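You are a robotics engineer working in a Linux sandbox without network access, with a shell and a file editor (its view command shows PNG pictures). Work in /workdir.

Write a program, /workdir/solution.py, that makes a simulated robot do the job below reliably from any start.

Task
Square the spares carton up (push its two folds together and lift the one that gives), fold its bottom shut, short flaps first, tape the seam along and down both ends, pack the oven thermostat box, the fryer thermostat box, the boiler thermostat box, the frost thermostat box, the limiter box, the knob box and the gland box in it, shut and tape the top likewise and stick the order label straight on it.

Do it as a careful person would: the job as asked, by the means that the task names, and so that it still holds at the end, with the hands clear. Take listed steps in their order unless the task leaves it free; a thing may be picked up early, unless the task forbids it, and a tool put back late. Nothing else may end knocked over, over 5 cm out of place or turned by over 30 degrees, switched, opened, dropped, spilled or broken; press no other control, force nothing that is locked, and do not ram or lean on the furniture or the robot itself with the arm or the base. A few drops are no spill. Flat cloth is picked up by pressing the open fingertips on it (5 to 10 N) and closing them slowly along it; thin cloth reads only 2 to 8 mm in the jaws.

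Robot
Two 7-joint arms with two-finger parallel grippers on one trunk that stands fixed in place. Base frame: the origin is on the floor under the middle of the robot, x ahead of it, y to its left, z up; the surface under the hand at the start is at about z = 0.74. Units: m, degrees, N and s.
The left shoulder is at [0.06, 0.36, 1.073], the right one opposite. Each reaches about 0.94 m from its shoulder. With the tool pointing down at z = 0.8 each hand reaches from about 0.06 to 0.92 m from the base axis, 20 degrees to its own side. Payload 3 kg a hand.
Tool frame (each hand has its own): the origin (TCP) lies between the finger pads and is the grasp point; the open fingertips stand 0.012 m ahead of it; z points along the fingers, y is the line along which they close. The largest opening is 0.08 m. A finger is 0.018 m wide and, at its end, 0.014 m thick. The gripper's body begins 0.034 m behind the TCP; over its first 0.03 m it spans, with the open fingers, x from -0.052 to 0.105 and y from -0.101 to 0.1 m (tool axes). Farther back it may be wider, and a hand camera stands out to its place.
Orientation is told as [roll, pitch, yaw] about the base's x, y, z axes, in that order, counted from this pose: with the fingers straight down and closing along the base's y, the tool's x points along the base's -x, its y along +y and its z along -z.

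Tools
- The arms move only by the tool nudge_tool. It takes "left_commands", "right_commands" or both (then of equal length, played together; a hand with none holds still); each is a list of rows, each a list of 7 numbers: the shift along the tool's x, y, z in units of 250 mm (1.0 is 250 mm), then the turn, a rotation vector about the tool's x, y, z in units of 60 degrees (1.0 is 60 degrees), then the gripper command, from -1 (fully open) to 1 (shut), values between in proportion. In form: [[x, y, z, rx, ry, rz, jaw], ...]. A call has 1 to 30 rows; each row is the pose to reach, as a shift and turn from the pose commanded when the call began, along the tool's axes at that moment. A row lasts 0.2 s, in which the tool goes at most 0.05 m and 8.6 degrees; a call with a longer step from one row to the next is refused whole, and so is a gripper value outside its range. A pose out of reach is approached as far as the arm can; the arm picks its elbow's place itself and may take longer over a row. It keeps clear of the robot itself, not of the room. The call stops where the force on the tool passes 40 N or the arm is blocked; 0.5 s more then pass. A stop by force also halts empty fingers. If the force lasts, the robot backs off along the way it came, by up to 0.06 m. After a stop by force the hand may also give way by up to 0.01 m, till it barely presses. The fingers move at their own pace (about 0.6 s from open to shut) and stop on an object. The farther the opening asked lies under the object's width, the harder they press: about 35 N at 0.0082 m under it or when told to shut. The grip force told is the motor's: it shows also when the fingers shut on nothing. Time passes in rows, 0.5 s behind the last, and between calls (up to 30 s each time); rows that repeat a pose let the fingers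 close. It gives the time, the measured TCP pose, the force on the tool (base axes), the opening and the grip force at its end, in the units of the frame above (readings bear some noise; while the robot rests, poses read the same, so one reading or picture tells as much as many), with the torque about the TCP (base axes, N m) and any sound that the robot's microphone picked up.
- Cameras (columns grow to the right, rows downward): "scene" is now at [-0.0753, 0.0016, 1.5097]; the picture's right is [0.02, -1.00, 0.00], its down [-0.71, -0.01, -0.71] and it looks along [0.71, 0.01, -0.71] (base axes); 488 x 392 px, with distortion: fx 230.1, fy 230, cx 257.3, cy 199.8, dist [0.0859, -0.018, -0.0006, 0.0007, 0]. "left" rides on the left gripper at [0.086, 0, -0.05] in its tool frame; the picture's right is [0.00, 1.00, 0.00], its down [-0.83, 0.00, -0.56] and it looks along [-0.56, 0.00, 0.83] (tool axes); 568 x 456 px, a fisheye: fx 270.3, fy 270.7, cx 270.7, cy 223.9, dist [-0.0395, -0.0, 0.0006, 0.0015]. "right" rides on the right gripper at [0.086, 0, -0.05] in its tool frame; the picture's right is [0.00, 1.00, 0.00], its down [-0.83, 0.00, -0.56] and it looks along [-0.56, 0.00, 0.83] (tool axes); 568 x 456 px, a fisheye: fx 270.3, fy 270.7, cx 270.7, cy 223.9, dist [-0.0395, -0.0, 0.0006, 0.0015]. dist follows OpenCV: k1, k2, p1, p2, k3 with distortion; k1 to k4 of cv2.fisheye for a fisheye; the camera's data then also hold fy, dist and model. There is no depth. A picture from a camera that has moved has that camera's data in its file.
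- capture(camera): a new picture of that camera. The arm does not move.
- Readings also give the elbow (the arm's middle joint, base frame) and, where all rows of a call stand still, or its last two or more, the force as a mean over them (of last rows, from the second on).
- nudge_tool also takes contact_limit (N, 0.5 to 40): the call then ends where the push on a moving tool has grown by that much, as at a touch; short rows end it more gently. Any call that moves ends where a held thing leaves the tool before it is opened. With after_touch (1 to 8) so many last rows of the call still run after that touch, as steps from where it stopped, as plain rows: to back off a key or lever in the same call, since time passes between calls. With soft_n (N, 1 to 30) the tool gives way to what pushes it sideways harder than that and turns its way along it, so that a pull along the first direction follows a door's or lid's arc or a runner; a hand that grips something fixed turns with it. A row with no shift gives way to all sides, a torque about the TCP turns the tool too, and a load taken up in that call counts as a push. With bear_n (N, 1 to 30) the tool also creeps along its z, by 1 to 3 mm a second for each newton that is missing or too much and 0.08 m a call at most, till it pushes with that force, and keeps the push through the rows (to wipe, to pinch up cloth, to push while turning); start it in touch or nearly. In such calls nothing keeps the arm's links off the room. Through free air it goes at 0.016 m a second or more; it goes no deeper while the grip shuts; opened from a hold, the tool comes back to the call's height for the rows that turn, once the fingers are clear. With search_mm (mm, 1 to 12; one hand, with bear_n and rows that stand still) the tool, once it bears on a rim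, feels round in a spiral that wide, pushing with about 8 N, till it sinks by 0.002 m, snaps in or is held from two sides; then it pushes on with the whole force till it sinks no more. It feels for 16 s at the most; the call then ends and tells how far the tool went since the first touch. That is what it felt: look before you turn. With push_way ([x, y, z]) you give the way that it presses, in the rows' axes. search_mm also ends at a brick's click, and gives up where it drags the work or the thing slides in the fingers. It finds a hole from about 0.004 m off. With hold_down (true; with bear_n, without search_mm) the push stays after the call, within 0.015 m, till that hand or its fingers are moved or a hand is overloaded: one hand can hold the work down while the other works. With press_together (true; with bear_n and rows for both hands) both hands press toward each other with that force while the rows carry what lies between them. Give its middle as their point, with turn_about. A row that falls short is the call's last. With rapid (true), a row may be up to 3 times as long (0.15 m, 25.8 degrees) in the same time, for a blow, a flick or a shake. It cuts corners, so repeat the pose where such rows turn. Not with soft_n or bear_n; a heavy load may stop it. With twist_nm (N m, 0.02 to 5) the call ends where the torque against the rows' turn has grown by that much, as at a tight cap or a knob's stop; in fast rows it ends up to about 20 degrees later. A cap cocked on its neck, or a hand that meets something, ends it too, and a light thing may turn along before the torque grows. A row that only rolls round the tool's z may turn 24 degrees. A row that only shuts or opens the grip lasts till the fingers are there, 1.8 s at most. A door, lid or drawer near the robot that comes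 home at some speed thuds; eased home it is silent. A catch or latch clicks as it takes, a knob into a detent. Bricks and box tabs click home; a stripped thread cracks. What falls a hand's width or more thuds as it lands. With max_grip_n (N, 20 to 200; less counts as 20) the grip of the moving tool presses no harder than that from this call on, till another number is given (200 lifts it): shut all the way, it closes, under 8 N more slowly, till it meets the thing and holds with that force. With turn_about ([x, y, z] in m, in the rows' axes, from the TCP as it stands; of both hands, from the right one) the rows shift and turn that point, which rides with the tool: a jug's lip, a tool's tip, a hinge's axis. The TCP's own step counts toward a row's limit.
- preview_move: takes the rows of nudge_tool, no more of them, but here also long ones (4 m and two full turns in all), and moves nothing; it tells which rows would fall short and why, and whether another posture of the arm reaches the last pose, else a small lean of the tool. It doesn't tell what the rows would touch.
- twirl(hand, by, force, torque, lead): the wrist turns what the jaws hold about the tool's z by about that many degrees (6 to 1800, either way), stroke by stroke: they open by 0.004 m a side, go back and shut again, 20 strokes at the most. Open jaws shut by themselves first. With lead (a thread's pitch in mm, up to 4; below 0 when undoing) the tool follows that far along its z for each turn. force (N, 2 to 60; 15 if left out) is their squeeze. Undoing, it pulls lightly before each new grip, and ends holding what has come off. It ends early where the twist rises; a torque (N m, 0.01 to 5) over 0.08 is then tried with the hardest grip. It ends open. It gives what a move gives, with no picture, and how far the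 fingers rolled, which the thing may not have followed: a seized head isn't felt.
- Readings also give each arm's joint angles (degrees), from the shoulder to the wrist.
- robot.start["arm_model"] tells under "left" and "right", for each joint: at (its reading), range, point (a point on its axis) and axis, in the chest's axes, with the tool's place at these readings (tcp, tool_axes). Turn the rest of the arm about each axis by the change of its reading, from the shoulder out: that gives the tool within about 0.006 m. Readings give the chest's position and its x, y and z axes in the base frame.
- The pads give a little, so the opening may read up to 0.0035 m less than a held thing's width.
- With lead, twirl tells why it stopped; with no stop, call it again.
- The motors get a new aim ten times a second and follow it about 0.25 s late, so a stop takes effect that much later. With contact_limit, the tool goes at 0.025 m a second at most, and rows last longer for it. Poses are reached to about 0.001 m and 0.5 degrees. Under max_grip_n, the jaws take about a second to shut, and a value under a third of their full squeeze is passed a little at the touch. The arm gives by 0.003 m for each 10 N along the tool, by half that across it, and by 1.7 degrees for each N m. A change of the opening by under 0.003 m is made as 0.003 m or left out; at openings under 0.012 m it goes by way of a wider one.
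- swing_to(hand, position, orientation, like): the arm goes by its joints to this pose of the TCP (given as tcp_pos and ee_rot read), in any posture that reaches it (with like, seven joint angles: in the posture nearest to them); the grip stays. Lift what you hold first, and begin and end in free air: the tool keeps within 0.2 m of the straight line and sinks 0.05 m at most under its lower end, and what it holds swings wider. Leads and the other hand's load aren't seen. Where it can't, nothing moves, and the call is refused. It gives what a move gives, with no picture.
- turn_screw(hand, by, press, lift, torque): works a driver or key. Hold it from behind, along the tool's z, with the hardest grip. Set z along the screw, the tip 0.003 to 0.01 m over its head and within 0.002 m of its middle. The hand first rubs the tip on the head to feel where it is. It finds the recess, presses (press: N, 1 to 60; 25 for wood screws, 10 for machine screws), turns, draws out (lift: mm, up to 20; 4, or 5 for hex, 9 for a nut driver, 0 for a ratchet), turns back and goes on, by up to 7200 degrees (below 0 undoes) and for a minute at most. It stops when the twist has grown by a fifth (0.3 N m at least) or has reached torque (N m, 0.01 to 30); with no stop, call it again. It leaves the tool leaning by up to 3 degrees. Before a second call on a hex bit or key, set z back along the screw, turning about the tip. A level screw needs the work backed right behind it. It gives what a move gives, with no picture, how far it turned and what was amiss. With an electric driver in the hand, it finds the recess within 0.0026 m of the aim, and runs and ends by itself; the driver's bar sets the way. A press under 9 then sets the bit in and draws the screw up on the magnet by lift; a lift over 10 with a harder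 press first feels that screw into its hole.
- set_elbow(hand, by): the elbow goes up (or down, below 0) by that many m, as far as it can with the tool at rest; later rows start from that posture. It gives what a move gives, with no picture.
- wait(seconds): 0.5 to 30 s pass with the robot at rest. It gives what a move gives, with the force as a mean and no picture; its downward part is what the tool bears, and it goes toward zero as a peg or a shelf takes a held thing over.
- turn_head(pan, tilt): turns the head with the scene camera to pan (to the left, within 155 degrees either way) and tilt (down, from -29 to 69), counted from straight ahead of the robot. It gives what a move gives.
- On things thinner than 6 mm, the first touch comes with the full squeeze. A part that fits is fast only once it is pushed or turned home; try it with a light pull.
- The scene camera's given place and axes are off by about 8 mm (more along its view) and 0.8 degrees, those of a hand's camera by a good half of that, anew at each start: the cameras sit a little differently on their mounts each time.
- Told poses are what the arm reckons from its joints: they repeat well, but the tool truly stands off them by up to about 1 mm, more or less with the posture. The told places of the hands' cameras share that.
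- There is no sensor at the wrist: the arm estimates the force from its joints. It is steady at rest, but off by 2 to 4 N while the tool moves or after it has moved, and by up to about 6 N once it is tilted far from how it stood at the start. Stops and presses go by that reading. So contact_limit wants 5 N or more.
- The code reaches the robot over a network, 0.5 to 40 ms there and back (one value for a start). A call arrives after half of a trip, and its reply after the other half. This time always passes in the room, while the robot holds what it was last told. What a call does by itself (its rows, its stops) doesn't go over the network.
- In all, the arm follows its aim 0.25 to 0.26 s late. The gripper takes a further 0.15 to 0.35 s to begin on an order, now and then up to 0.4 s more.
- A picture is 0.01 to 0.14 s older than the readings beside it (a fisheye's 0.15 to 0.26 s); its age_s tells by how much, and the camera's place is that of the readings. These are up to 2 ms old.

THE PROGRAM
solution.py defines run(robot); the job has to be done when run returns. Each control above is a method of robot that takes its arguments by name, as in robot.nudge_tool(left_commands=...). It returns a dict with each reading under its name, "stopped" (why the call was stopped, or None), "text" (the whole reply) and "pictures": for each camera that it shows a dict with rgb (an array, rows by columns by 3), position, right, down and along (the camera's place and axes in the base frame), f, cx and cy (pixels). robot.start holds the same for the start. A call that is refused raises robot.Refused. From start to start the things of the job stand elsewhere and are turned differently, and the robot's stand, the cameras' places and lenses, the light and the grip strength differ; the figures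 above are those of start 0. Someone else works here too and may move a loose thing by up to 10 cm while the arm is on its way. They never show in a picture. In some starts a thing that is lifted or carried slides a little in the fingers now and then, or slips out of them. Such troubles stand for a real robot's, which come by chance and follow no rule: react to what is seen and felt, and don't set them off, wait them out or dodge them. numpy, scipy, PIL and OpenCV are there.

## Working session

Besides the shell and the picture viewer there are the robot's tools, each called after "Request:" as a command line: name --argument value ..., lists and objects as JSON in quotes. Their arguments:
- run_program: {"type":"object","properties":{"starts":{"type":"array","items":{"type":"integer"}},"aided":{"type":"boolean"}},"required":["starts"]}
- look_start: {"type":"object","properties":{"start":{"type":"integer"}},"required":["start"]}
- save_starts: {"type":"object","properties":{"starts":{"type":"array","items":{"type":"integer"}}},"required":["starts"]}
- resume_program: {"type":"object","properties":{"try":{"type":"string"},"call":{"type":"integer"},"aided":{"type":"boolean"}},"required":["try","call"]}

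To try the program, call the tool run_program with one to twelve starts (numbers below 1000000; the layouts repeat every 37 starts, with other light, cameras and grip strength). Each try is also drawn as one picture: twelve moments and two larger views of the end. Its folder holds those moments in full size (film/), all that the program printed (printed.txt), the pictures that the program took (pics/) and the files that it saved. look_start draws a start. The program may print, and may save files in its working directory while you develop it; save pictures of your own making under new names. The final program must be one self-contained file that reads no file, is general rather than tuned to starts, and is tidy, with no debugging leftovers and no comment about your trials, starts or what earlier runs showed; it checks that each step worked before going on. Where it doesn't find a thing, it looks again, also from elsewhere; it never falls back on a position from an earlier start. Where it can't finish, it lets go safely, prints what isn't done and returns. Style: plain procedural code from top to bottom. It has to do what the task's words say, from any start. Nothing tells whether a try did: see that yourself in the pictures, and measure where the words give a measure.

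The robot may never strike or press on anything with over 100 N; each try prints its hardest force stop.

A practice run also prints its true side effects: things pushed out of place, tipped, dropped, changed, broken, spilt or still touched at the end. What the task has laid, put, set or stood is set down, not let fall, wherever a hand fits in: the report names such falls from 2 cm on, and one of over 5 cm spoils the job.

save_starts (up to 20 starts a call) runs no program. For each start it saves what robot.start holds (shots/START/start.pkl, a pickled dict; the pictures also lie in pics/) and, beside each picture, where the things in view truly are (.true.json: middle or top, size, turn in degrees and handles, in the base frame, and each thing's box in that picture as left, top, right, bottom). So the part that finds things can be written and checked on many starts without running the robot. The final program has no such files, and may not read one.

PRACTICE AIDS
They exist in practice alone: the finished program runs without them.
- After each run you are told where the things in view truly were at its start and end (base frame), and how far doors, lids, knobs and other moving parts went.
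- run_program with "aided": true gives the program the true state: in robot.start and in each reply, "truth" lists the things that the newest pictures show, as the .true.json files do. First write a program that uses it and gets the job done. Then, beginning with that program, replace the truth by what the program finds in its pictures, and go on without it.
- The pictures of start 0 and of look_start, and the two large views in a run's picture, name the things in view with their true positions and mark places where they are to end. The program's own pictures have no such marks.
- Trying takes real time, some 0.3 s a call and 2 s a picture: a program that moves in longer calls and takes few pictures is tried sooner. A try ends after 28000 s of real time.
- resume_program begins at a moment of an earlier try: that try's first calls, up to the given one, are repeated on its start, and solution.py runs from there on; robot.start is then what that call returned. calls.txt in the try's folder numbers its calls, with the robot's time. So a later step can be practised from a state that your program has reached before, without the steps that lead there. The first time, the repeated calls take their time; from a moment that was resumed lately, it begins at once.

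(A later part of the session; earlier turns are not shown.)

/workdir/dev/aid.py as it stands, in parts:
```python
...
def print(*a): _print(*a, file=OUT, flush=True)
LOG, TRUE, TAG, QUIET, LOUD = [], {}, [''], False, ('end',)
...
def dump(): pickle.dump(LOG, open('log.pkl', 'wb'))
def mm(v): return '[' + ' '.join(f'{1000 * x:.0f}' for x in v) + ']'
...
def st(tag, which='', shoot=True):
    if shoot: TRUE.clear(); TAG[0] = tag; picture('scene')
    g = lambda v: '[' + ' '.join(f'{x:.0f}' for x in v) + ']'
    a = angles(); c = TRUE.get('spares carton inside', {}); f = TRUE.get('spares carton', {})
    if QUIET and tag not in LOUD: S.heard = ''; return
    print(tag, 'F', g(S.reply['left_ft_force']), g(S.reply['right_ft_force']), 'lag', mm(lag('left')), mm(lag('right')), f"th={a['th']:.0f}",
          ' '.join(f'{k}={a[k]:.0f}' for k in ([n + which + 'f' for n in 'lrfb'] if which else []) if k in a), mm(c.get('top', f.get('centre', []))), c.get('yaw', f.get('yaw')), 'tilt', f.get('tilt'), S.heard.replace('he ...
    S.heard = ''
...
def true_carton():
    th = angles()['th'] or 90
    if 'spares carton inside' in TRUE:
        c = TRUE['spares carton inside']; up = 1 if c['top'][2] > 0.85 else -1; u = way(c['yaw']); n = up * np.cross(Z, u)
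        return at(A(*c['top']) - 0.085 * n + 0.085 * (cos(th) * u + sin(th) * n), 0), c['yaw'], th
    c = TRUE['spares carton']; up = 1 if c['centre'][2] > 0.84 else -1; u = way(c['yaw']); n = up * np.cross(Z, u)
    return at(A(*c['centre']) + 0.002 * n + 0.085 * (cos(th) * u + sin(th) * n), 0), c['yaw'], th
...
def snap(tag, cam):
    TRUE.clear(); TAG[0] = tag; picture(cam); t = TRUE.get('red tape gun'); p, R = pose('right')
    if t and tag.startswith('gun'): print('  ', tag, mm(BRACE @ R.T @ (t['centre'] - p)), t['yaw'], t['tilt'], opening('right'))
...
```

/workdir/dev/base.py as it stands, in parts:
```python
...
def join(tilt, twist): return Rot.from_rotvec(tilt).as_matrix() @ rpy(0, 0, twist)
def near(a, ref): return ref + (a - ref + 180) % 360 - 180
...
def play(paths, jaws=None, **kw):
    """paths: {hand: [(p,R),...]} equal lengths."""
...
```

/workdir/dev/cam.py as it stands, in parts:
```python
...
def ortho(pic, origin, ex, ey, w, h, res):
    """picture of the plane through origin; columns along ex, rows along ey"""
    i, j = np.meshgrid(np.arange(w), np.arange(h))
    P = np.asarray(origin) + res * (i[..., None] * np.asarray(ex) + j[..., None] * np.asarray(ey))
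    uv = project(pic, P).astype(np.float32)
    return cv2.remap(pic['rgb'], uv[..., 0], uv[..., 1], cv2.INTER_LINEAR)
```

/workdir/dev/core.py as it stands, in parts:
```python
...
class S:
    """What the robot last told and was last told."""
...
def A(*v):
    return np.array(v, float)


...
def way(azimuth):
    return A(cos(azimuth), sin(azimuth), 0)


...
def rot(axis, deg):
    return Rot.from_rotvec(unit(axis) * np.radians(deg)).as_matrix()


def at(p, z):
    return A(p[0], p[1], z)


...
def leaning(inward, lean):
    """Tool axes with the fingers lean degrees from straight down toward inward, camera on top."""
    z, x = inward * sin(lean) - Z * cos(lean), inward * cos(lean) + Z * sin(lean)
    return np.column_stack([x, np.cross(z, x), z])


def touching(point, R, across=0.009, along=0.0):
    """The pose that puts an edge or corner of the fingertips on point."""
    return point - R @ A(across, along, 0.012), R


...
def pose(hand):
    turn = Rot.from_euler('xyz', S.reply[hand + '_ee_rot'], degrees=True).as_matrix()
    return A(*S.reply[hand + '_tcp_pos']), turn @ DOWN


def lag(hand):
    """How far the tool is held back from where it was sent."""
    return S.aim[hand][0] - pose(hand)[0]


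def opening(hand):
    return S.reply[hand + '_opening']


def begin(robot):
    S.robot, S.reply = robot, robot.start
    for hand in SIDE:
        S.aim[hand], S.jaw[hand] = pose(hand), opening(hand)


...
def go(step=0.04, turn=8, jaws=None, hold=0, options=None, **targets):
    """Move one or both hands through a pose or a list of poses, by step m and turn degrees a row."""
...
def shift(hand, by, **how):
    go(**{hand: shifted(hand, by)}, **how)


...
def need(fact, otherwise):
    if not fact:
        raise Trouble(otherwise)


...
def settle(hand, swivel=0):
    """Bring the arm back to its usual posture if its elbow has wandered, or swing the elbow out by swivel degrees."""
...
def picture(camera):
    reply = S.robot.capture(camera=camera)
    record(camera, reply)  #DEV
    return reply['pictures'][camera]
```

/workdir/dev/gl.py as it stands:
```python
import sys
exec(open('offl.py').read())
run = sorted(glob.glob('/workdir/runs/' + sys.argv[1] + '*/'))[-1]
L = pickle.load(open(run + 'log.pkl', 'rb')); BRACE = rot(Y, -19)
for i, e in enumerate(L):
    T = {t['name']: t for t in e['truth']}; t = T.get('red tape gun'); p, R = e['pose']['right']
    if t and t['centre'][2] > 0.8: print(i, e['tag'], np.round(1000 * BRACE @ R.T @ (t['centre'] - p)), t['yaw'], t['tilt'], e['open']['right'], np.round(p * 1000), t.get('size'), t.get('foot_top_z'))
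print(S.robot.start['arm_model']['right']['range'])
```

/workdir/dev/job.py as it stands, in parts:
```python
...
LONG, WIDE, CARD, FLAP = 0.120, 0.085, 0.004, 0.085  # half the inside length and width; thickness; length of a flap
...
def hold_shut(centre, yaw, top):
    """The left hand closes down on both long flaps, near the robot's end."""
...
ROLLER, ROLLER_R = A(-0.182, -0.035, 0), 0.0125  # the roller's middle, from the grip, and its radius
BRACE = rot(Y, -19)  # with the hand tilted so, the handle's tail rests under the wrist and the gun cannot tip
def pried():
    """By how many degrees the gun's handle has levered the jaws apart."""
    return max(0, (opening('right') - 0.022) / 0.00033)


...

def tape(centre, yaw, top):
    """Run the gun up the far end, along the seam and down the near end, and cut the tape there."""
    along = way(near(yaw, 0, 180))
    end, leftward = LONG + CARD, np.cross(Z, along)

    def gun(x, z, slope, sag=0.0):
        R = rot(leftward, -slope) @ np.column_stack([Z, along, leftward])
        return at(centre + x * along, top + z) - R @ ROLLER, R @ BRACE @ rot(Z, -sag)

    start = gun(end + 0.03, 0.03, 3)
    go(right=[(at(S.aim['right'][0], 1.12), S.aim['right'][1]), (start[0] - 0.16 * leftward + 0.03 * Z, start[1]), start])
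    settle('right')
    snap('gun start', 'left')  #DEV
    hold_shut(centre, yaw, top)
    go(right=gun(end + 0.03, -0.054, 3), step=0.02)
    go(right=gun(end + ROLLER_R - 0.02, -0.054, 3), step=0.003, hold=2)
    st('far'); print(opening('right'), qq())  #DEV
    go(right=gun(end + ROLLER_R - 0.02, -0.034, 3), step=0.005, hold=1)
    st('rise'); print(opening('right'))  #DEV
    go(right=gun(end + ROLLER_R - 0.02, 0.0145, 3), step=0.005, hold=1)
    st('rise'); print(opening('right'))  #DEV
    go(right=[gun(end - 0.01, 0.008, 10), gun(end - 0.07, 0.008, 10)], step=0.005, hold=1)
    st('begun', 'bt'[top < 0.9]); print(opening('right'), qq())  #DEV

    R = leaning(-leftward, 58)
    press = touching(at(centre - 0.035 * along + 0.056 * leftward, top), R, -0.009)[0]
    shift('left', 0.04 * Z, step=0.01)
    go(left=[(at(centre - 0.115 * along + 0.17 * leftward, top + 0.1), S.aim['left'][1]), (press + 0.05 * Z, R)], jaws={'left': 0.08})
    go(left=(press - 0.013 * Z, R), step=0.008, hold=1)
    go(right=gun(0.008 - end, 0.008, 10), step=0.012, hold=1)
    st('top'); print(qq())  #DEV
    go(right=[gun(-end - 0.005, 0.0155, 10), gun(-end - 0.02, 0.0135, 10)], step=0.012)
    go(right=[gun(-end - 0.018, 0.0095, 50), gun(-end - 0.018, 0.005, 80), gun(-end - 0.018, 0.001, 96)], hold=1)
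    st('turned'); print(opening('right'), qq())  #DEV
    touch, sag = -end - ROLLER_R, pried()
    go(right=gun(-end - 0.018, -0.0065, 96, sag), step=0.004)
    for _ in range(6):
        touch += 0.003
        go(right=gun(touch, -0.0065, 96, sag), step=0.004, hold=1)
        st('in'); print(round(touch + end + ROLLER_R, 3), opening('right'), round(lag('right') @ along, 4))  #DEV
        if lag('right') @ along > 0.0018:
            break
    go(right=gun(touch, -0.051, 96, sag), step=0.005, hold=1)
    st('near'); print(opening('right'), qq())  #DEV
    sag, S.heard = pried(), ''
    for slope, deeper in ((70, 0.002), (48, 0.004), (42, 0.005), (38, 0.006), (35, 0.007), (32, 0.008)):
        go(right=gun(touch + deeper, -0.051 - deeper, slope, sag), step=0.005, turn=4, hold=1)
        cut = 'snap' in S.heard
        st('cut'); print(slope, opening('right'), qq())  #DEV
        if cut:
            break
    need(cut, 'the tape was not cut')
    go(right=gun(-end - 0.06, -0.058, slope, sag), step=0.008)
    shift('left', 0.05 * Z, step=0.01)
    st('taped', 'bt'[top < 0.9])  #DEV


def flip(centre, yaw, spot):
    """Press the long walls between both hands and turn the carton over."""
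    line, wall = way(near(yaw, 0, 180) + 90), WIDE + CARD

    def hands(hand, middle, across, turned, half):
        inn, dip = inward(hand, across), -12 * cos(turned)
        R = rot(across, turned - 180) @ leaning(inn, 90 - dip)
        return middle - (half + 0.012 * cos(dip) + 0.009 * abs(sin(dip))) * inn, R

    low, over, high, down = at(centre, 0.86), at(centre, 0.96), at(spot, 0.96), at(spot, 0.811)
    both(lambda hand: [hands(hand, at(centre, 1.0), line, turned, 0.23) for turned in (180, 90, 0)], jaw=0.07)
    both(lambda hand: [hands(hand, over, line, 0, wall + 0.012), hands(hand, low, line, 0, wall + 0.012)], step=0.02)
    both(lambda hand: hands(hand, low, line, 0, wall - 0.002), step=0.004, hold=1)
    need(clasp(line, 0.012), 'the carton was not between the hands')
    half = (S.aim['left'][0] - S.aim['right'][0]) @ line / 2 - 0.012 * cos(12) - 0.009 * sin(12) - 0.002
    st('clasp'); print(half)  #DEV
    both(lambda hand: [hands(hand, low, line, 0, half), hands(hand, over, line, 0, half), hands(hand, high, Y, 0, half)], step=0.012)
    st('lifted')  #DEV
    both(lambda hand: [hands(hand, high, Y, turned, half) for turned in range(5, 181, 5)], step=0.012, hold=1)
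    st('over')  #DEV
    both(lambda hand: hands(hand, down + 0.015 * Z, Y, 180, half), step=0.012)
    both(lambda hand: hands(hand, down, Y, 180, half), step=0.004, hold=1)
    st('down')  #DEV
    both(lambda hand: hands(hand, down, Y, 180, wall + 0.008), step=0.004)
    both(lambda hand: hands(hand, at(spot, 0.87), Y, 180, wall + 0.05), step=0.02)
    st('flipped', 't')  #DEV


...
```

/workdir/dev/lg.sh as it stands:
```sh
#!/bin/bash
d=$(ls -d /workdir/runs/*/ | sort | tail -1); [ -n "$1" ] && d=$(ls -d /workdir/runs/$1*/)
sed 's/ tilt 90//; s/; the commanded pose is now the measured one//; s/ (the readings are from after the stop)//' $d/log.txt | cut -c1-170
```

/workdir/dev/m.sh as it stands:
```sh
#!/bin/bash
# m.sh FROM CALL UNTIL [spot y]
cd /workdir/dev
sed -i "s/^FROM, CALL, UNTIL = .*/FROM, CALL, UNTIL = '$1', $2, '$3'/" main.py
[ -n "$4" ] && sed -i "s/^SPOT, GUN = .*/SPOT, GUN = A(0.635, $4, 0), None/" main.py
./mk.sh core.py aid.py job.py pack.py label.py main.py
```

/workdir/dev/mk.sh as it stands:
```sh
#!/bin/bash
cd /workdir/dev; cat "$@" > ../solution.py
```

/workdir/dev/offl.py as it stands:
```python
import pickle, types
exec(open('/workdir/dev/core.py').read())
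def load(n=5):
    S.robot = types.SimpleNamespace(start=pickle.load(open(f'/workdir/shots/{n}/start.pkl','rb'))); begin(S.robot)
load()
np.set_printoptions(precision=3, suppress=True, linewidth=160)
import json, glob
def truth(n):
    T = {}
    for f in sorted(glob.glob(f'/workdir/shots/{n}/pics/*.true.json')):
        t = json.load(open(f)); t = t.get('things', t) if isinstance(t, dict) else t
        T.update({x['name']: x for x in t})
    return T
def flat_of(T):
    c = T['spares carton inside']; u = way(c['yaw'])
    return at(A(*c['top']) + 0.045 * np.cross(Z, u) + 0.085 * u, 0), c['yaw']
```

```bash
cd /workdir/dev; ./lg.sh | tail -n +10; python3 gl.py 085 | cut -c1-50 | tail -n +8
```

```text
   gun start [-40 16 1] -6.0 90 0.022
   settle left [  0.  15.  40. 106. -10.  63.  46.] [ 38.  11.   0. 107.   0.  62.  39.]
tent F [1 -2 12] [0 2 -3] lag [-1 1 -6] [-1 1 -0] th=90 lbf=90 fbf=90 bbf=90 [638 -97 876] 1.0 
far F [-2 -1 12] [5 2 -4] lag [-1 1 -6] [-2 0 -0] th=90  [638 -97 876] 1.0 
0.0229 qL[ 36 19  1 113 -1 48 39] qR[-2 46 27 73 61 58 68]
rise F [-2 -1 12] [4 2 -5] lag [-1 1 -6] [-2 0 -0] th=90  [638 -97 876] 1.0  rip
0.0229
rise F [-2 -1 12] [0 1 -4] lag [-1 1 -6] [-1 -0 1] th=90  [638 -97 876] 1.0  rip
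0.022
begun F [-1 -1 12] [2 2 9] lag [-1 1 -6] [-1 -0 -4] th=90 lbf=90 fbf=90 bbf=90 [638 -97 876] 1.0  rip, rip
0.022 qL[ 36 19  1 113 -1 47 39] qR[-8 25 32 97 72 55 57]
top F [1 2 28] [2 2 10] lag [-2 -0 -13] [-1 0 -4] th=90  [638 -97 876] 1.0  rip rip, rip, rip
qL[ 23 21 -4 118 83 56 48] qR[-11 -5 34 130 91 60 47]
turned F [2 2 29] [1 1 -4] lag [-2 -0 -13] [-1 -1 1] th=90  [636 -10 921] 1.0 
0.022 qL[ 23 21 -4 118 83 55 48] qR[-19  0 58 170 148 83 -90]
in F [1 2 28] [-10 1 -4] lag [-2 -0 -13] [3 -1 2] th=90  [637 -10 921] 1.0  rip
0.003 0.022 0.0031
near F [2 2 28] [-8 2 -4] lag [-2 -0 -13] [3 -1 1] th=90  [637 -10 921] 1.0  rip
0.022 qL[ 23 21 -4 118 83 55 49] qR[ -19  24  48 163 135  79 -108]
cut F [2 3 27] [2 3 -4] lag [-2 -0 -13] [-0 -1 1] th=90  [642 -9 921] 2.0 
70 0.0226 qL[ 23 21 -4 118 83 56 48] qR[-18 -16 60 166 145 72 -47]
cut F [1 2 28] [1 1 -4] lag [-2 -0 -13] [-1 -0 1] th=90  [642 -9 921] 2.0 
48 0.0226 qL[ 23 21 -4 118 83 55 48] qR[-16 -20 51 158 128 64 -12]
cut F [1 2 27] [0 2 -4] lag [-2 -0 -13] [-1 -0 1] th=90  [644 -96 876] 2.0  snap
42 0.0226 qL[ 23 21 -4 118 83 55 48] qR[-17 -19 50 154 123 63 -3]
taped F [2 1 2] [1 2 -4] lag [-0 0 -0] [-1 -1 1] th=90 fbf=90 bbf=90 [642 -9 921] 2.0 
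   gun back [-42 17 0] 4.0 1 0.0223
   settle right [-57.  34.  45. 111.  52.  78.  49.] [-18.  26.   0. 109.  69.  94.  42.]
== flip call 195 t 320.5
   carton [642 -9 0] 2.0 89.9
clasp F [0 12 3] [1 -7 2] lag [-0 -6 0] [-1 6 -0] th=90  [643 -9 921] 2.0 
0.08100000000000002
lifted F [2 15 1] [2 -11 -1] lag [-2 -8 1] [-2 7 0] th=90  [637 -9 1021] 0.0 
over F [2 15 0] [2 -11 -1] lag [-2 -8 0] [-2 7 1] th=90  [637 -97 938] 180.0 tilt 91 
down F [-1 14 9] [-2 -12 7] lag [-2 -7 -3] [-2 8 -2] th=90  [637 -97 792] 180.0 
flipped F [3 2 1] [1 2 0] lag [-0 0 1] [0 0 -0] th=90 ltf=0 rtf=-0 ftf=0 btf=1 [637 -96 792] -180.0 
== splay call 217 t 354.2
17 top [-41.  17.   1.] 0.0 90 0.022 [ 525.  -12. 
18 turned [-42.  17.   1.] 0.0 90 0.022 [312. -14.
19 in [-42.  18.   0.] 1.0 90 0.022 [316. -14. 936
20 near [-43.  17.   1.] 1.0 90 0.022 [316. -15. 8
21 cut [-42.  16.   1.] 1.0 90 0.0226 [347. -14. 9
22 cut [-43.  15.   1.] 0.0 90 0.0226 [ 397.  -14.
23 cut [-42.  15.   1.] 0.0 90 0.0226 [ 414.  -14.
24 taped [-42.  15.   0.] 0.0 90 0.0226 [ 359.  -1
[[-164.0, 164.0], [-99.0, 99.0], [-164.0, 164.0], 
```

```bash
cd /workdir/dev; cat > o1.py <<'EOF'
import sys
exec(open('offl.py').read()); exec(open('cam.py').read())
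L = pickle.load(open('/workdir/runs/085_start3/log.pkl', 'rb'))
print(' '.join(f"{i}:{e['cam'][0]}/{e['tag']}" for i, e in enumerate(L)))
ims = []
for e in L:
    if e['cam'] == 'scene' and e['tag'] in ('flipped', 'clasp', 'lifted'):
        ims.append(ortho(e['pic'], A(0.515, 0.11, {'lifted': 1.05}.get(e['tag'], 0.95)), -Y, -Z, 480, 440, 0.0005))
cv2.imwrite('/workdir/view/a.png', np.hstack(ims)[..., ::-1])
EOF
python3 o1.py
```

```text
0:s/look 1:l/look 2:r/look 3:s/turned 4:s/look 5:l/look 6:r/look 7:s/label 8:r/gun hover 9:s/gun gripped 10:s/gun lifted 11:l/gun start 12:s/tent 13:s/far 14:s/rise 15:s/rise 16:s/begun 17:s/top 18:s/turned 19:s/in 20:s/near 21:s/cut 22:s/cut 23:s/cut 24:s/taped 25:s/gun back 26:s/look 27:l/look 28:r/look 29:s/clasp 30:s/lifted 31:s/over 32:s/down 33:s/flipped
```

View /workdir/view/a.png

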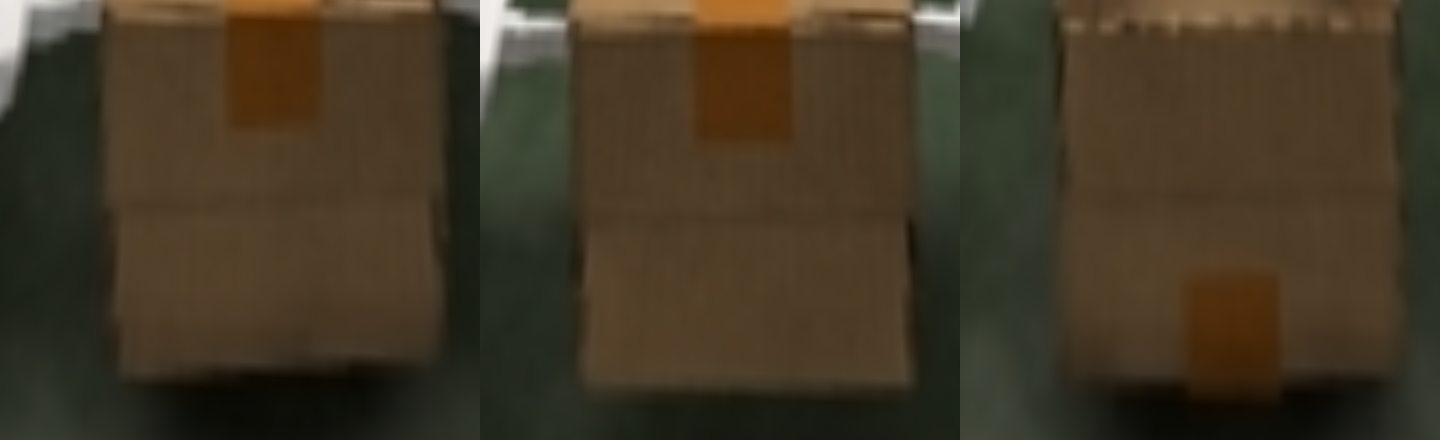

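```bash
cd /workdir/dev
python3 - <<'EOF'
s = open('job.py').read()
a = s.index("def tape(")
b = s.index("def flip(")
new = '''def tape(centre, yaw, top):
    """Run the gun up the far end, along the seam and down the near end, and cut the tape there."""
    along = way(near(yaw, 0, 180))
    end, leftward, roller = LONG + CARD, np.cross(Z, along), ROLLER.copy()
    wall, now = end + ROLLER_R, A(end + 0.03, 0.03, 3, 0)

    def gun(x, z, slope, sag):
        R = rot(leftward, -slope) @ np.column_stack([Z, along, leftward])
        return at(centre + x * along, top + z) - R @ roller, R @ BRACE @ rot(Z, -sag)

    def roll(*keys, step=0.005, sag=0.0):
        rows, S.heard = [], ''
        for key in np.column_stack([keys, np.full(len(keys), sag)]):
            count = max(np.linalg.norm(key[:2] - now[:2]) / step, abs(key[2:] - now[2:]).sum() / 5, 1)
            rows.extend(np.linspace(now, key, int(np.ceil(count)) + 1)[1:])
            now[:] = key
        play({'right': [gun(*row) for row in rows + rows[-1:]]})
        heard = S.heard; st('roll'); S.heard = heard; print('  ', np.round(now, 4), opening('right'))  #DEV

    p, R = gun(*now)
    go(right=[(at(S.aim['right'][0], 1.12), S.aim['right'][1]), (p - 0.16 * leftward + 0.03 * Z, R), (p, R)])
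    settle('right')
    roller[:] = see_roller()
    hold_shut(centre, yaw, top)
    for press in (0.02, 0.026, 0.032):
        roll((end + 0.03, now[1], 3), (end + 0.03, -0.054, 3), step=0.02)
        roll((wall - press, -0.054, 3), step=0.003)
        roll((wall - press, -0.008, 3))
        if 'rip' in S.heard:
            break
    need('rip' in S.heard, 'the tape did not stick')
    roll((wall - press, 0.0145, 3), (end - 0.01, 0.008, 10), (end - 0.07, 0.008, 10))

    R = leaning(-leftward, 58)
    stand = touching(at(centre - 0.035 * along + 0.056 * leftward, top), R, -0.009)[0]
    shift('left', 0.04 * Z, step=0.01)
    go(left=[(at(centre - 0.115 * along + 0.17 * leftward, top + 0.1), S.aim['left'][1]), (stand + 0.05 * Z, R)], jaws={'left': 0.08})
    go(left=(stand - 0.013 * Z, R), step=0.008, hold=1)
    roll((0.008 - end, 0.008, 10), step=0.012)
    need('rip' in S.heard, 'the tape did not run along the seam')

    roll((-end - 0.005, 0.0155, 10), (-end - 0.018, 0.0135, 10), (-end - 0.018, 0.0095, 50), (-end - 0.018, 0.001, 96), step=0.01)
    sag = pried()
    roll((-end - 0.018, -0.0065, 96), step=0.004, sag=sag)
    for touch in np.arange(0, 0.02, 0.002) - wall:
        roll((touch, -0.0065, 96), step=0.004, sag=sag)
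        if lag('right') @ along > 0.0015:
            break
    roll((touch, -0.051, 96), sag=sag)
    sag = pried()
    for slope, deeper in ((48, 0.003), (43, 0.004), (39, 0.005), (36, 0.006), (33, 0.008), (33, 0.012)):
        roll((touch + deeper, -0.051 - deeper, slope), sag=sag)
        if 'snap' in S.heard:
            break
    need('snap' in S.heard, 'the tape was not cut')
    roll((-end - 0.06, now[1], slope), step=0.008, sag=sag)
    shift('left', 0.05 * Z, step=0.01)
    st('taped', 'bt'[top < 0.9])  #DEV


'''
s = s[:a] + new + s[b:]
open('job.py', 'w').write(s)
s = open('aid.py').read()
s += '''def see_roller():
    snap('gun start', 'left'); return ROLLER
'''
open('aid.py', 'w').write(s)
EOF
cat p2.py; sed -i 's/^LOG, TRUE, TAG, QUIET, LOUD = .*/LOG, TRUE, TAG, QUIET, LOUD = [], {}, [""], True, ("end", "taped", "flipped", "done", "dabbed", "turned")/' aid.py; sed -i "s/heard = S.heard; st('roll'); S.heard = heard; print('  ', np.round(now, 4), opening('right'))/print('  ', np.round(now[:2] * 1000), np.round(now[2:]), opening('right'), mm(lag('right')), S.heard[7:])/" job.py; ./m.sh start 0 end
```

```text
exec(open('/workdir/dev/offl.py').read()); exec(open('job.py').read()); exec(open('pack.py').read())
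import time,sys
for n in range(int(sys.argv[1]),37,2):
    load(n); T = truth(n); t0=time.time()
    B={k:Block(at(T[k+' box']['centre'],0),T[k+' box']['yaw'],BOXES[k]) for k in BOXES}
    m,yaw=flat_of(T); gun=T.get('red tape gun'); spot=A(0.63,np.clip(m[1]-0.03,-0.08,0.08),0); C=packing_carton(spot)
    barred=[(spot,0.265),(m-0.205*way(yaw),0.09)]
    out=[]
    def mv(k,obs,bar):
        r=plan_move(B[k],[b for j,b in B.items() if j!=k],obs,bar,spot)
        out.append(k[:3]+(str(tuple(r[0])[:5]) if r else 'FAIL'))
        if r: B[k]=r[1]
    for k in sorted(BOXES,key=lambda k:np.linalg.norm(B[k].centre-spot))*2:
        if any(np.linalg.norm(B[k].centre-q)<r for q,r in barred) or not first_grasp(B[k],packing_grasps(B[k]),[C]):
            mv(k,[Block(m,yaw,(0.41,0.275,0.016))],barred)
    out.append('|')
    for k in BOXES:
        if not first_grasp(B[k],packing_grasps(B[k]),[b for j,b in B.items() if j!=k]+[C]): mv(k,[C],barred[:1])
        del B[k]
    print(n,' '.join(out).replace(', ',','),'%.1fs'%(time.time()-t0),flush=True)
```

Request:
run_program --starts '[3,21,33,14]' --aided true

```text
start 3: the program ran to its end; ended at 749 s after 450 calls; force stops 0; side effects: sp gun is still touched; picture: runs/086_start3/film.png
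truly, at the start (base frame, m): spares carton middle [0.541, 0.021, 0.742], turned -86.0 degrees; oven thermostat box middle [0.521, 0.266, 0.76], turned -95.0 degrees; spares carton inside top [0.496, 0.018, 0.828], turned -86.0 degrees; fryer thermostat box middle [0.631, 0.237, 0.76], turned -100.0 degrees; boiler thermostat box middle [0.757, 0.014, 0.76], turned 98.0 degrees; frost thermostat box middle [0.531, 0.356, 0.76], turned -173.0 degrees; limiter box middle [0.628, 0.341, 0.758], turned 80.0 degrees; knob box middle [0.79, 0.166, 0.761], turned -110.0 degrees; gland box middle [0.755, 0.395, 0.755], turned 13.0 degrees; order label middle [0.703, -0.528, 0.815], turned -93.0 degrees; spares carton back top flap middle [0.648, -0.141, 0.752], turned to 0.0 degrees (shut 90.0, open 0.0); spares carton back wall middle [0.554, -0.148, 0.752], turned to 178.0 degrees (shut 90.0, open 0.0); spares carton front top flap middle [0.634, 0.028, 0.742], turned to 0.0 degrees (shut 90.0, open 0.0); spares carton left top flap middle [0.628, 0.063, 0.749], turned to 0.0 degrees (shut 90.0, open 0.0); spares carton back bottom flap middle [0.46, -0.155, 0.752], turned to 0.0 degrees (shut 90.0, open 0.0); spares carton left wall middle [0.538, 0.056, 0.749], turned to 2.0 degrees (shut 90.0, open 0.0)
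truly, at the end (base frame, m): spares carton middle [0.635, 0.077, 0.792], turned 0.0 degrees; order label middle [0.703, -0.528, 0.815], turned -93.0 degrees; spares carton front top flap middle [0.635, 0.034, 0.843], turned to 90.3 degrees (shut 90.0, open 0.0); red tape gun middle [0.519, -0.236, 1.058], turned -15.0 degrees; spares carton left top flap middle [0.556, -0.009, 0.839], turned to 90.0 degrees (shut 90.0, open 0.0); spares carton back top flap middle [0.635, -0.053, 0.843], turned to 90.2 degrees (shut 90.0, open 0.0); spares carton left wall middle [0.513, -0.009, 0.792], turned to 89.9 degrees (shut 90.0, open 0.0); carton leaflet middle [1.035, 0.058, 0.873], turned -90.0 degrees
truly, parts that move: spares carton back top flap turns from 90 (shut) to 0 (open) degrees: 0 at the start, -25.2 to 90.3 on the way, 90.2 at the end; spares carton back wall turns from 90 (shut) to 0 (open) degrees: 178 at the start, 45 to 178 on the way, 90.1 at the end; spares carton front top flap turns from 90 (shut) to 0 (open) degrees: 0 at the start, -24.6 to 90.3 on the way, 90.3 at the end; spares carton left top flap turns from 90 (shut) to 0 (open) degrees: 0 at the start, 0 to 99.5 on the way, 90 at the end; spares carton back bottom flap turns from 90 (shut) to 0 (open) degrees: 0 at the start, 0 to 90.3 on the way, 90.1 at the end; spares carton left wall turns from 90 (shut) to 0 (open) degrees: 2 at the start, 2 to 135 on the way, 89.9 at the end; spares carton front bottom flap turns from 90 (shut) to 0 (open) degrees: 0 at the start, 0 to 90.3 on the way, 90.1 at the end; spares carton left bottom flap turns from 90 (shut) to 0 (open) degrees: 0 at the start, 0 to 99.4 on the way, 89.7 at the end
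TROUBLE a pose is out of reach

start 21: the program ran to its end; ended at 264 s after 153 calls; force stops 0; side effects: sp gun is still touched; picture: runs/086_start21/film.png
truly, at the start (base frame, m): spares carton middle [0.612, 0.074, 0.742], turned -66.0 degrees; oven thermostat box middle [0.581, 0.502, 0.76], turned 161.0 degrees; spares carton inside top [0.571, 0.056, 0.828], turned -66.0 degrees; fryer thermostat box middle [0.691, 0.321, 0.76], turned -162.0 degrees; boiler thermostat box middle [0.914, 0.342, 0.76], turned -83.0 degrees; frost thermostat box middle [0.689, 0.47, 0.76], turned -54.0 degrees; limiter box middle [0.561, 0.381, 0.758], turned -102.0 degrees; knob box middle [0.793, 0.3, 0.761], turned -109.0 degrees; gland box middle [0.832, 0.47, 0.755], turned 73.0 degrees; order label middle [0.663, -0.456, 0.815], turned -88.0 degrees; spares carton back bottom flap middle [0.597, -0.119, 0.752], turned to 0.0 degrees (shut 90.0, open 0.0); spares carton front bottom flap middle [0.527, 0.035, 0.742], turned to 0.0 degrees (shut 90.0, open 0.0); spares carton left bottom flap middle [0.516, 0.069, 0.749], turned to 0.0 degrees (shut 90.0, open 0.0); spares carton back wall middle [0.682, -0.081, 0.752], turned to 178.0 degrees (shut 90.0, open 0.0); spares carton left wall middle [0.598, 0.106, 0.749], turned to 2.0 degrees (shut 90.0, open 0.0); spares carton back top flap middle [0.768, -0.042, 0.752], turned to 0.0 degrees (shut 90.0, open 0.0)
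truly, at the end (base frame, m): spares carton middle [0.679, -0.01, 0.876], turned -48.0 degrees; oven thermostat box middle [0.581, 0.502, 0.76], turned 161.0 degrees; spares carton inside top [0.744, 0.048, 0.921], turned -48.0 degrees; fryer thermostat box middle [0.691, 0.321, 0.76], turned -162.0 degrees; boiler thermostat box middle [0.52, 0.261, 0.76], turned 0.0 degrees; frost thermostat box middle [0.689, 0.47, 0.76], turned -54.0 degrees; limiter box middle [0.561, 0.381, 0.758], turned -102.0 degrees; knob box middle [0.793, 0.3, 0.761], turned -109.0 degrees; order label middle [0.663, -0.456, 0.815], turned -88.0 degrees; red tape gun middle [0.799, -0.016, 1.089], turned -49.0 degrees; spares carton back bottom flap middle [0.78, 0.073, 0.927], turned to 90.3 degrees (shut 90.0, open 0.0); spares carton left bottom flap middle [0.692, 0.103, 0.923], turned to 90.0 degrees (shut 90.0, open 0.0); spares carton back wall middle [0.812, 0.102, 0.876], turned to 92.3 degrees (shut 90.0, open 0.0); spares carton left wall middle [0.664, 0.136, 0.876], turned to 87.7 degrees (shut 90.0, open 0.0); spares carton right bottom flap middle [0.8, -0.011, 0.923], turned to 90.0 degrees (shut 90.0, open 0.0); spares carton front bottom flap middle [0.711, 0.019, 0.927], turned to 90.3 degrees (shut 90.0, open 0.0)
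truly, parts that move: spares carton back bottom flap turns from 90 (shut) to 0 (open) degrees: 0 at the start, 0 to 90.3 on the way, 90.3 at the end; spares carton front bottom flap turns from 90 (shut) to 0 (open) degrees: 0 at the start, 0 to 90.3 on the way, 90.3 at the end; spares carton left bottom flap turns from 90 (shut) to 0 (open) degrees: 0 at the start, 0 to 99.3 on the way, 90 at the end; spares carton back wall turns from 90 (shut) to 0 (open) degrees: 178 at the start, 45 to 178 on the way, 92.3 at the end; spares carton left wall turns from 90 (shut) to 0 (open) degrees: 2 at the start, 2 to 135 on the way, 87.7 at the end; spares carton back top flap turns from 90 (shut) to 0 (open) degrees: 0 at the start, 0 to 0 on the way, 0 at the end; spares carton front top flap turns from 90 (shut) to 0 (open) degrees: 0 at the start, 0 to 0 on the way, 0 at the end; spares carton left top flap turns from 90 (shut) to 0 (open) degrees: 0 at the start, 0 to 0 on the way, 0 at the end
TROUBLE a pose is out of reach

start 33: the program ran to its end; ended at 709 s after 439 calls; force stops 0; side effects: none; picture: runs/086_start33/film.png
truly, at the start (base frame, m): spares carton middle [0.569, 0.088, 0.742], turned -89.0 degrees; oven thermostat box middle [0.521, 0.363, 0.76], turned -75.0 degrees; spares carton inside top [0.524, 0.087, 0.828], turned -89.0 degrees; fryer thermostat box middle [0.882, 0.452, 0.76], turned 143.0 degrees; boiler thermostat box middle [0.811, 0.293, 0.76], turned 160.0 degrees; frost thermostat box middle [0.699, 0.479, 0.76], turned 98.0 degrees; limiter box middle [0.649, 0.561, 0.758], turned 55.0 degrees; knob box middle [0.709, 0.3, 0.761], turned -1.0 degrees; gland box middle [0.784, 0.107, 0.755], turned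 -94.0 degrees; order label middle [0.615, -0.428, 0.815], turned -88.0 degrees; spares carton back bottom flap middle [0.477, -0.084, 0.752], turned to 0.0 degrees (shut 90.0, open 0.0); spares carton back wall middle [0.571, -0.082, 0.752], turned to 178.0 degrees (shut 90.0, open 0.0); spares carton front bottom flap middle [0.475, 0.086, 0.742], turned to 0.0 degrees (shut 90.0, open 0.0); spares carton left bottom flap middle [0.478, 0.122, 0.749], turned to 0.0 degrees (shut 90.0, open 0.0); spares carton back top flap middle [0.665, -0.081, 0.752], turned to 0.0 degrees (shut 90.0, open 0.0); spares carton left wall middle [0.568, 0.123, 0.749], turned to 2.0 degrees (shut 90.0, open 0.0)
truly, at the end (base frame, m): spares carton middle [0.633, 0.127, 0.792], turned 0.0 degrees; knob box middle [0.649, 0.011, 0.807], turned 0.0 degrees; gland box middle [0.65, 0.075, 0.801], turned 180.0 degrees; order label middle [0.615, -0.428, 0.815], turned -88.0 degrees; red tape gun middle [0.704, -0.232, 0.769], turned 0.0 degrees; label feeder middle [0.641, -0.427, 0.777], turned -88.0 degrees; spares carton back wall middle [0.633, -0.047, 0.792], turned to 90.1 degrees (shut 90.0, open 0.0); spares carton back top flap middle [0.633, -0.022, 0.879], turned to 34.7 degrees (shut 90.0, open 0.0); spares carton back bottom flap middle [0.633, -0.003, 0.742], turned to 90.0 degrees (shut 90.0, open 0.0); spares carton right top flap middle [0.712, 0.04, 0.842], turned to 86.6 degrees (shut 90.0, open 0.0); spares carton front top flap middle [0.633, 0.098, 0.875], turned to 42.4 degrees (shut 90.0, open 0.0); spares carton right wall middle [0.755, 0.04, 0.792], turned to 89.9 degrees (shut 90.0, open 0.0); spares carton left top flap middle [0.555, 0.04, 0.842], turned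 to 86.7 degrees (shut 90.0, open 0.0); spares carton left wall middle [0.512, 0.04, 0.792], turned to 89.9 degrees (shut 90.0, open 0.0); carton leaflet middle [0.989, 0.023, 0.873], turned -92.0 degrees
truly, parts that move: spares carton back bottom flap turns from 90 (shut) to 0 (open) degrees: 0 at the start, 0 to 90.3 on the way, 90 at the end; spares carton back wall turns from 90 (shut) to 0 (open) degrees: 178 at the start, 45 to 178 on the way, 90.1 at the end; spares carton front bottom flap turns from 90 (shut) to 0 (open) degrees: 0 at the start, 0 to 90.3 on the way, 90.1 at the end; spares carton left bottom flap turns from 90 (shut) to 0 (open) degrees: 0 at the start, 0 to 99.4 on the way, 89.8 at the end; spares carton back top flap turns from 90 (shut) to 0 (open) degrees: 0 at the start, -24.4 to 90.3 on the way, 34.7 at the end; spares carton left wall turns from 90 (shut) to 0 (open) degrees: 2 at the start, 2 to 135 on the way, 89.9 at the end; spares carton front top flap turns from 90 (shut) to 0 (open) degrees: 0 at the start, -25.1 to 90.3 on the way, 42.4 at the end; spares carton left top flap turns from 90 (shut) to 0 (open) degrees: 0 at the start, 0 to 99.7 on the way, 86.7 at the end
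TROUBLE stopped in row 4 (right hand): the held thing left the tool; the commanded pose is now the measured one

start 14: the program ran to its end; ended at 737 s after 434 calls; force stops 0; side effects: sp gun is still touched; picture: runs/086_start14/film.png
truly, at the start (base frame, m): oven thermostat box middle [0.564, 0.254, 0.76], turned 146.0 degrees; spares carton inside top [0.64, 0.07, 0.828], turned -90.0 degrees; fryer thermostat box middle [0.869, 0.447, 0.76], turned 91.0 degrees; boiler thermostat box middle [0.886, 0.128, 0.76], turned 83.0 degrees; frost thermostat box middle [0.685, 0.262, 0.76], turned -78.0 degrees; limiter box middle [0.577, 0.44, 0.758], turned -25.0 degrees; knob box middle [0.729, 0.347, 0.761], turned 171.0 degrees; gland box middle [0.846, 0.286, 0.755], turned 10.0 degrees; order label middle [0.725, -0.485, 0.815], turned -90.0 degrees; spares carton back bottom flap middle [0.591, -0.1, 0.752], turned to 0.0 degrees (shut 90.0, open 0.0); spares carton back wall middle [0.685, -0.1, 0.752], turned to 178.0 degrees (shut 90.0, open 0.0); spares carton back top flap middle [0.779, -0.1, 0.752], turned to 0.0 degrees (shut 90.0, open 0.0); red tape gun middle [0.704, -0.325, 0.769], turned 0.0 degrees; spares carton front bottom flap middle [0.591, 0.07, 0.742], turned to 0.0 degrees (shut 90.0, open 0.0); spares carton left bottom flap middle [0.595, 0.105, 0.749], turned to 0.0 degrees (shut 90.0, open 0.0); spares carton left wall middle [0.685, 0.105, 0.749], turned to 2.0 degrees (shut 90.0, open 0.0)
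truly, at the end (base frame, m): spares carton middle [0.636, 0.078, 0.792], turned 0.0 degrees; order label middle [0.725, -0.485, 0.815], turned -90.0 degrees; spares carton front top flap middle [0.636, 0.035, 0.843], turned to 90.3 degrees (shut 90.0, open 0.0); red tape gun middle [0.522, -0.234, 1.055], turned -16.0 degrees; spares carton left top flap middle [0.557, -0.009, 0.839], turned to 90.0 degrees (shut 90.0, open 0.0); spares carton back top flap middle [0.636, -0.053, 0.843], turned to 90.2 degrees (shut 90.0, open 0.0); spares carton left wall middle [0.514, -0.009, 0.792], turned to 89.9 degrees (shut 90.0, open 0.0); spares carton back wall middle [0.636, -0.096, 0.792], turned to 90.1 degrees (shut 90.0, open 0.0); carton leaflet middle [1.049, -0.02, 0.873], turned -90.0 degrees
truly, parts that move: spares carton back bottom flap turns from 90 (shut) to 0 (open) degrees: 0 at the start, 0 to 90.3 on the way, 90.1 at the end; spares carton back wall turns from 90 (shut) to 0 (open) degrees: 178 at the start, 45 to 178 on the way, 90.1 at the end; spares carton back top flap turns from 90 (shut) to 0 (open) degrees: 0 at the start, -24.8 to 90.3 on the way, 90.2 at the end; spares carton front bottom flap turns from 90 (shut) to 0 (open) degrees: 0 at the start, 0 to 90.3 on the way, 90 at the end; spares carton left bottom flap turns from 90 (shut) to 0 (open) degrees: 0 at the start, 0 to 99.1 on the way, 89.8 at the end; spares carton left wall turns from 90 (shut) to 0 (open) degrees: 2 at the start, 2 to 135 on the way, 89.9 at the end; spares carton front top flap turns from 90 (shut) to 0 (open) degrees: 0 at the start, -24.9 to 90.3 on the way, 90.3 at the end; spares carton left top flap turns from 90 (shut) to 0 (open) degrees: 0 at the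 start, 0 to 99.6 on the way, 90 at the end
TROUBLE a pose is out of reach
```

```bash
cd /workdir/dev; for s in 21; do ./lg.sh 086_start$s | cut -c1-130 | tail -22; done; echo; ./lg.sh 086_start3 | tail -14; echo; ./lg.sh 086_start33 | grep -v "^   \[" | tail -12; python3 gl.py 086_start21 | cut -c1-60;  python3 gl.py 086_start33 | cut -c1-60
```

```text
0.003999999999999962
== shorts call 70 t 126.3
   carton [631 7 0] -93.0 103.0
== trap call 78 t 138.3
   carton [631 6 0] -93.0 89.7
   carton [643 6 0] -93.0 90.0
== turn1 call 112 t 189.1
   carton [632 6 0] -93.0 90.1
turned F [0 0 4] [-1 3 -3] lag [-0 1 -1] [1 -0 -0] th=88 lbf=89 rbf=89 fbf=41 [743 47 921] -48.0 
== tape1 call 121 t 203.6
   carton [745 45 0] -48.0 87.8
   aside [2 20 0]
   gun gripped [-42 18 -0] -6.0 0 0.022
   force 41.2
   gun lifted [-42 18 0] -6.0 1 0.022
   gun start [-42 17 0] -57.0 90 0.022
   [154. -54.] [3. 0.] 0.022 [-0 1 -1] 
   [116. -54.] [3. 0.] 0.022 [-3 5 -2] 
   [116.  -8.] [3. 0.] 0.022 [-2 5 -1] rip, rip
   [54.  8.] [10.  0.] 0.022 [0 1 -5] rip, rip
TROUBLE a pose is out of reach qL[ 5 62 11 28  8 103 -3] qR[ 35 30 -7 84 117 11 52]
end F [2 1 1] [1 3 4] lag [0 0 0] [1 1 -5] th=88 lbf=90 rbf=90 fbf=90 bbf=90 [744 48 921] -48.0  rip, rip rip


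   carton [648 41 0] -89.0 89.9
   settle left [-53.  33.  37. 108.  53.  84.  48.] [-21.  28.   0. 107.  67.  96.  42.]
== turn3 call 412 t 673.7
   carton [647 40 0] -89.0 89.9
turned F [-1 -6 2] [2 1 -1] lag [0 -0 -0] [0 -1 -0] th=90 ltf=87 rtf=87 ftf=42 btf=35 [633 127 792] 0.0 
== tape2 call 421 t 688.5
   carton [633 40 0] 0.0 89.9
   aside [0 20 0]
   gun gripped [-42 17 0] 0.0 0 0.022
   force 21.7
TROUBLE stopped in row 4 (right hand): the held thing left the tool qL[-21 28  0 107 66 96 42] qR[ 14 28 -4 126 -10  8 20]
end F [-1 -4 -0] [1 1 -2] lag [0 0 0] [0 0 0] th=90 bbf=90 [633 127 792] 0.0 
55 gun lifted [-42.  18.   0.] -6.0 1 0.022 [ 645. -285.  95
56 gun start [-42.  17.   0.] -57.0 90 0.022 [ 865.  -89. 11
57 tent [-42.  17.   0.] -56.0 90 0.022 [ 865.  -89. 1143.] 
58 end [-42.  17.   0.] -49.0 90 0.022 [ 783.    2. 1127.] [
[[-164.0, 164.0], [-99.0, 99.0], [-164.0, 164.0], [6.0, 174.
57 gun lifted [-42.  18.   0.] 0.0 0 0.022 [ 663. -250.  950
58 gun start [-42.  17.  -0.] -13.0 89 0.022 [ 815.   40. 11
59 tent [-43.  17.  -0.] -14.0 89 0.022 [ 815.   40. 1143.] 
60 taped [-44.  16.  -0.] -1.0 90 0.0224 [ 354.   40. 1030.]
[[-164.0, 164.0], [-99.0, 99.0], [-164.0, 164.0], [6.0, 174.sed: read error on /workdir/runs/086_start3/: Is a directory
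```

```bash
cd /workdir/dev; sed -i 's#runs/$1\*/)#runs/$1*/ | head -1)#' lg.sh; python3 lv.py 086_start21 1 1 list | tail -c 700; python3 lv.py 086_start21 2.5 2 s/turned,47 140,90,400,290;  ./lg.sh 086_start3/ | tail -32 | cut -c1-120
```

```text
0:s/first 1:l/flat 2:l/flat 3:l/flat 4:r/flat 5:r/flat 6:r/flat 7:s/survey 8:l/survey 9:r/survey 10:l/box boiler thermostat 11:s/placed 12:s/placed 13:s/open 14:s/open 15:s/open 16:s/open 17:s/open 18:s/open 19:s/clasp 20:s/rolled 21:s/down 22:s/eased 23:s/look 24:l/look 25:r/look 26:s/creased 27:s/look 28:l/look 29:r/look 30:s/curled 31:s/curled 32:s/curled 33:s/curled 34:s/curled 35:s/curled 36:s/look 37:l/look 38:r/look 39:s/curled 40:s/curled 41:s/curled 42:s/curled 43:s/curled 44:s/curled 45:s/look 46:l/look 47:r/look 48:s/turned 49:s/look 50:l/look 51:r/look 52:s/label 53:r/gun hover 54:s/gun gripped 55:s/gun lifted 56:l/gun start 57:s/tent 58:s/end
/workdir/runs/086_start21/ (500, 1300, 3)sed: can't read /workdir/runs/086_start3/film//log.txt: No such file or directory
```

View /workdir/view/a.png

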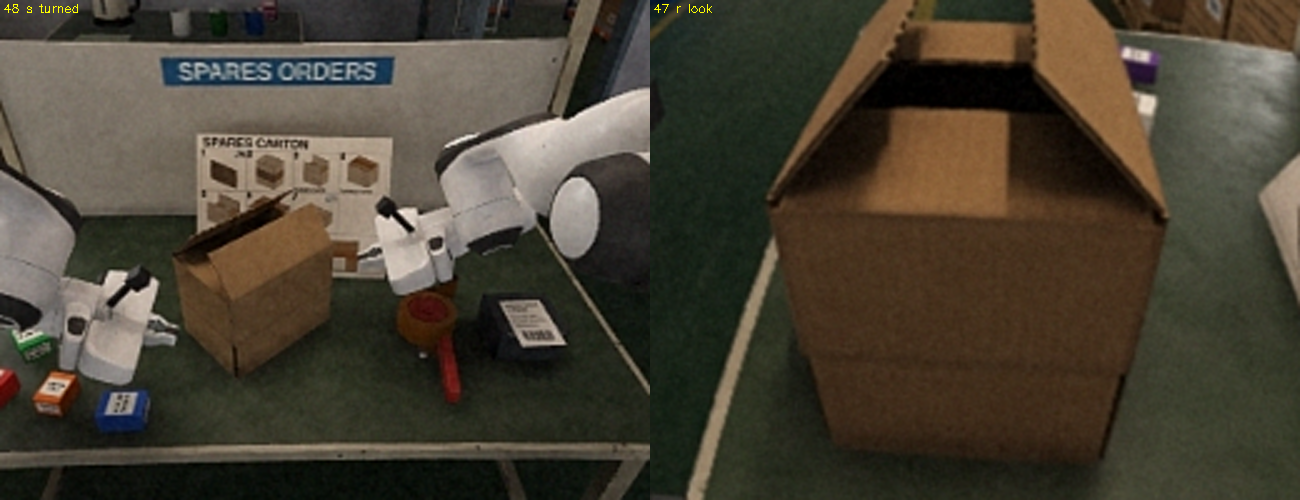

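```bash
cd /workdir/dev; sed -n 112,122p ../runs/086_start21/calls.txt | tr '\n' ';'; tail -32 ../runs/086_start3/log.txt | cut -c1-120; cat > c1.py <<'EOF'

def run(robot):
    begin(robot); TAG[0] = 'x'; picture('scene'); picture('left'); picture('right'); print(true_carton(), mm(pose('left')[0]), mm(pose('right')[0])); dump()
EOF
./mk.sh core.py aid.py job.py pack.py label.py c1.py
```

```text
112 189.1 s nudge_tool;113 189.1 s capture;114 189.2 s capture;115 189.2 s capture;116 191.3 s nudge_tool;117 198.0 s nudge_tool;118 200.1 s nudge_tool;119 201.2 s nudge_tool;120 201.3 s capture;121 203.6 s nudge_tool;122 203.7 s capture;   settle left [31. 32.  1. 83. -1. 65. 33.] [ 19.  33.  16.  83. -10.  65.  38.]
   held gland box [-9 1 10] 0
0.0447 -0.000500000000000056 None qL[ 23 49 12 84 -13 47 41] qR[-22 26  5 109 67 92 43]
   packed gland 367
   ove[679 50 767]91/0 fry[590 54 767]91/0 boi[676 -28 766]92/4 fro[590 -31 766]91/5 lim[669 44 805]92/0 kno[603 -31 807
== trap2 call 369 t 603.3
   carton [633 -15 0] -89.0 89.9
   carton [644 -14 0] -90.0 89.9
== turn3 call 403 t 654.0
   carton [643 -14 0] -90.0 89.9
turned F [2 1 -1] [-0 2 -0] lag [1 0 -1] [1 -0 -0] th=90 ltf=87 rtf=87 ftf=42 btf=35 [636 78 792] 0.0 tilt 90 
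== tape2 call 412 t 669.0
   carton [636 -9 0] 0.0 89.9
   aside [-0 0 0]
   gun gripped [-43 17 -0] 4.0 0 0.022
   force 20.9
   gun lifted [-42 17 -1] 4.0 1 0.022
   gun start [-42 17 1] -9.0 89 0.022
   [154. -54.] [3. 0.] 0.022 [0 -0 0] 
   [116. -54.] [3. 0.] 0.0229 [-2 0 -1] rip
   [116.  -8.] [3. 0.] 0.0229 [-1 0 -0] snap, rip
   [54.  8.] [10.  0.] 0.0223 [-0 -1 -5] rip, rip
   [-116.    8.] [10.  0.] 0.022 [0 0 -5] rip, rip, rip
   [-142.    1.] [96.  0.] 0.022 [0 -0 -0] 
   [-142.   -6.] [96.  0.] 0.022 [1 0 -0] 
   [-136.   -6.] [96.  0.] 0.022 [2 -1 -0] rip
   [-136.  -51.] [96.  0.] 0.022 [3 -0 -0] rip
   [-134.  -54.] [48.  0.] 0.0226 [1 -0 -1] snap, rip
   [-184.  -54.] [48.  0.] 0.0226 [1 0 -1] 
taped F [1 1 1] [2 2 -4] lag [0 0 1] [-0 0 0] th=90 ftf=90 btf=90 [635 77 792] 0.0 tilt 90 
TROUBLE a pose is out of reach qL[-12 31 34 118 71 41 47] qR[ 95 -52 -77 129 164 -33 -127]
end F [3 2 0] [-0 0 -3] lag [0 -0 0] [0 0 0] th=90  [635 77 792] 0.0 tilt 90  snap
```

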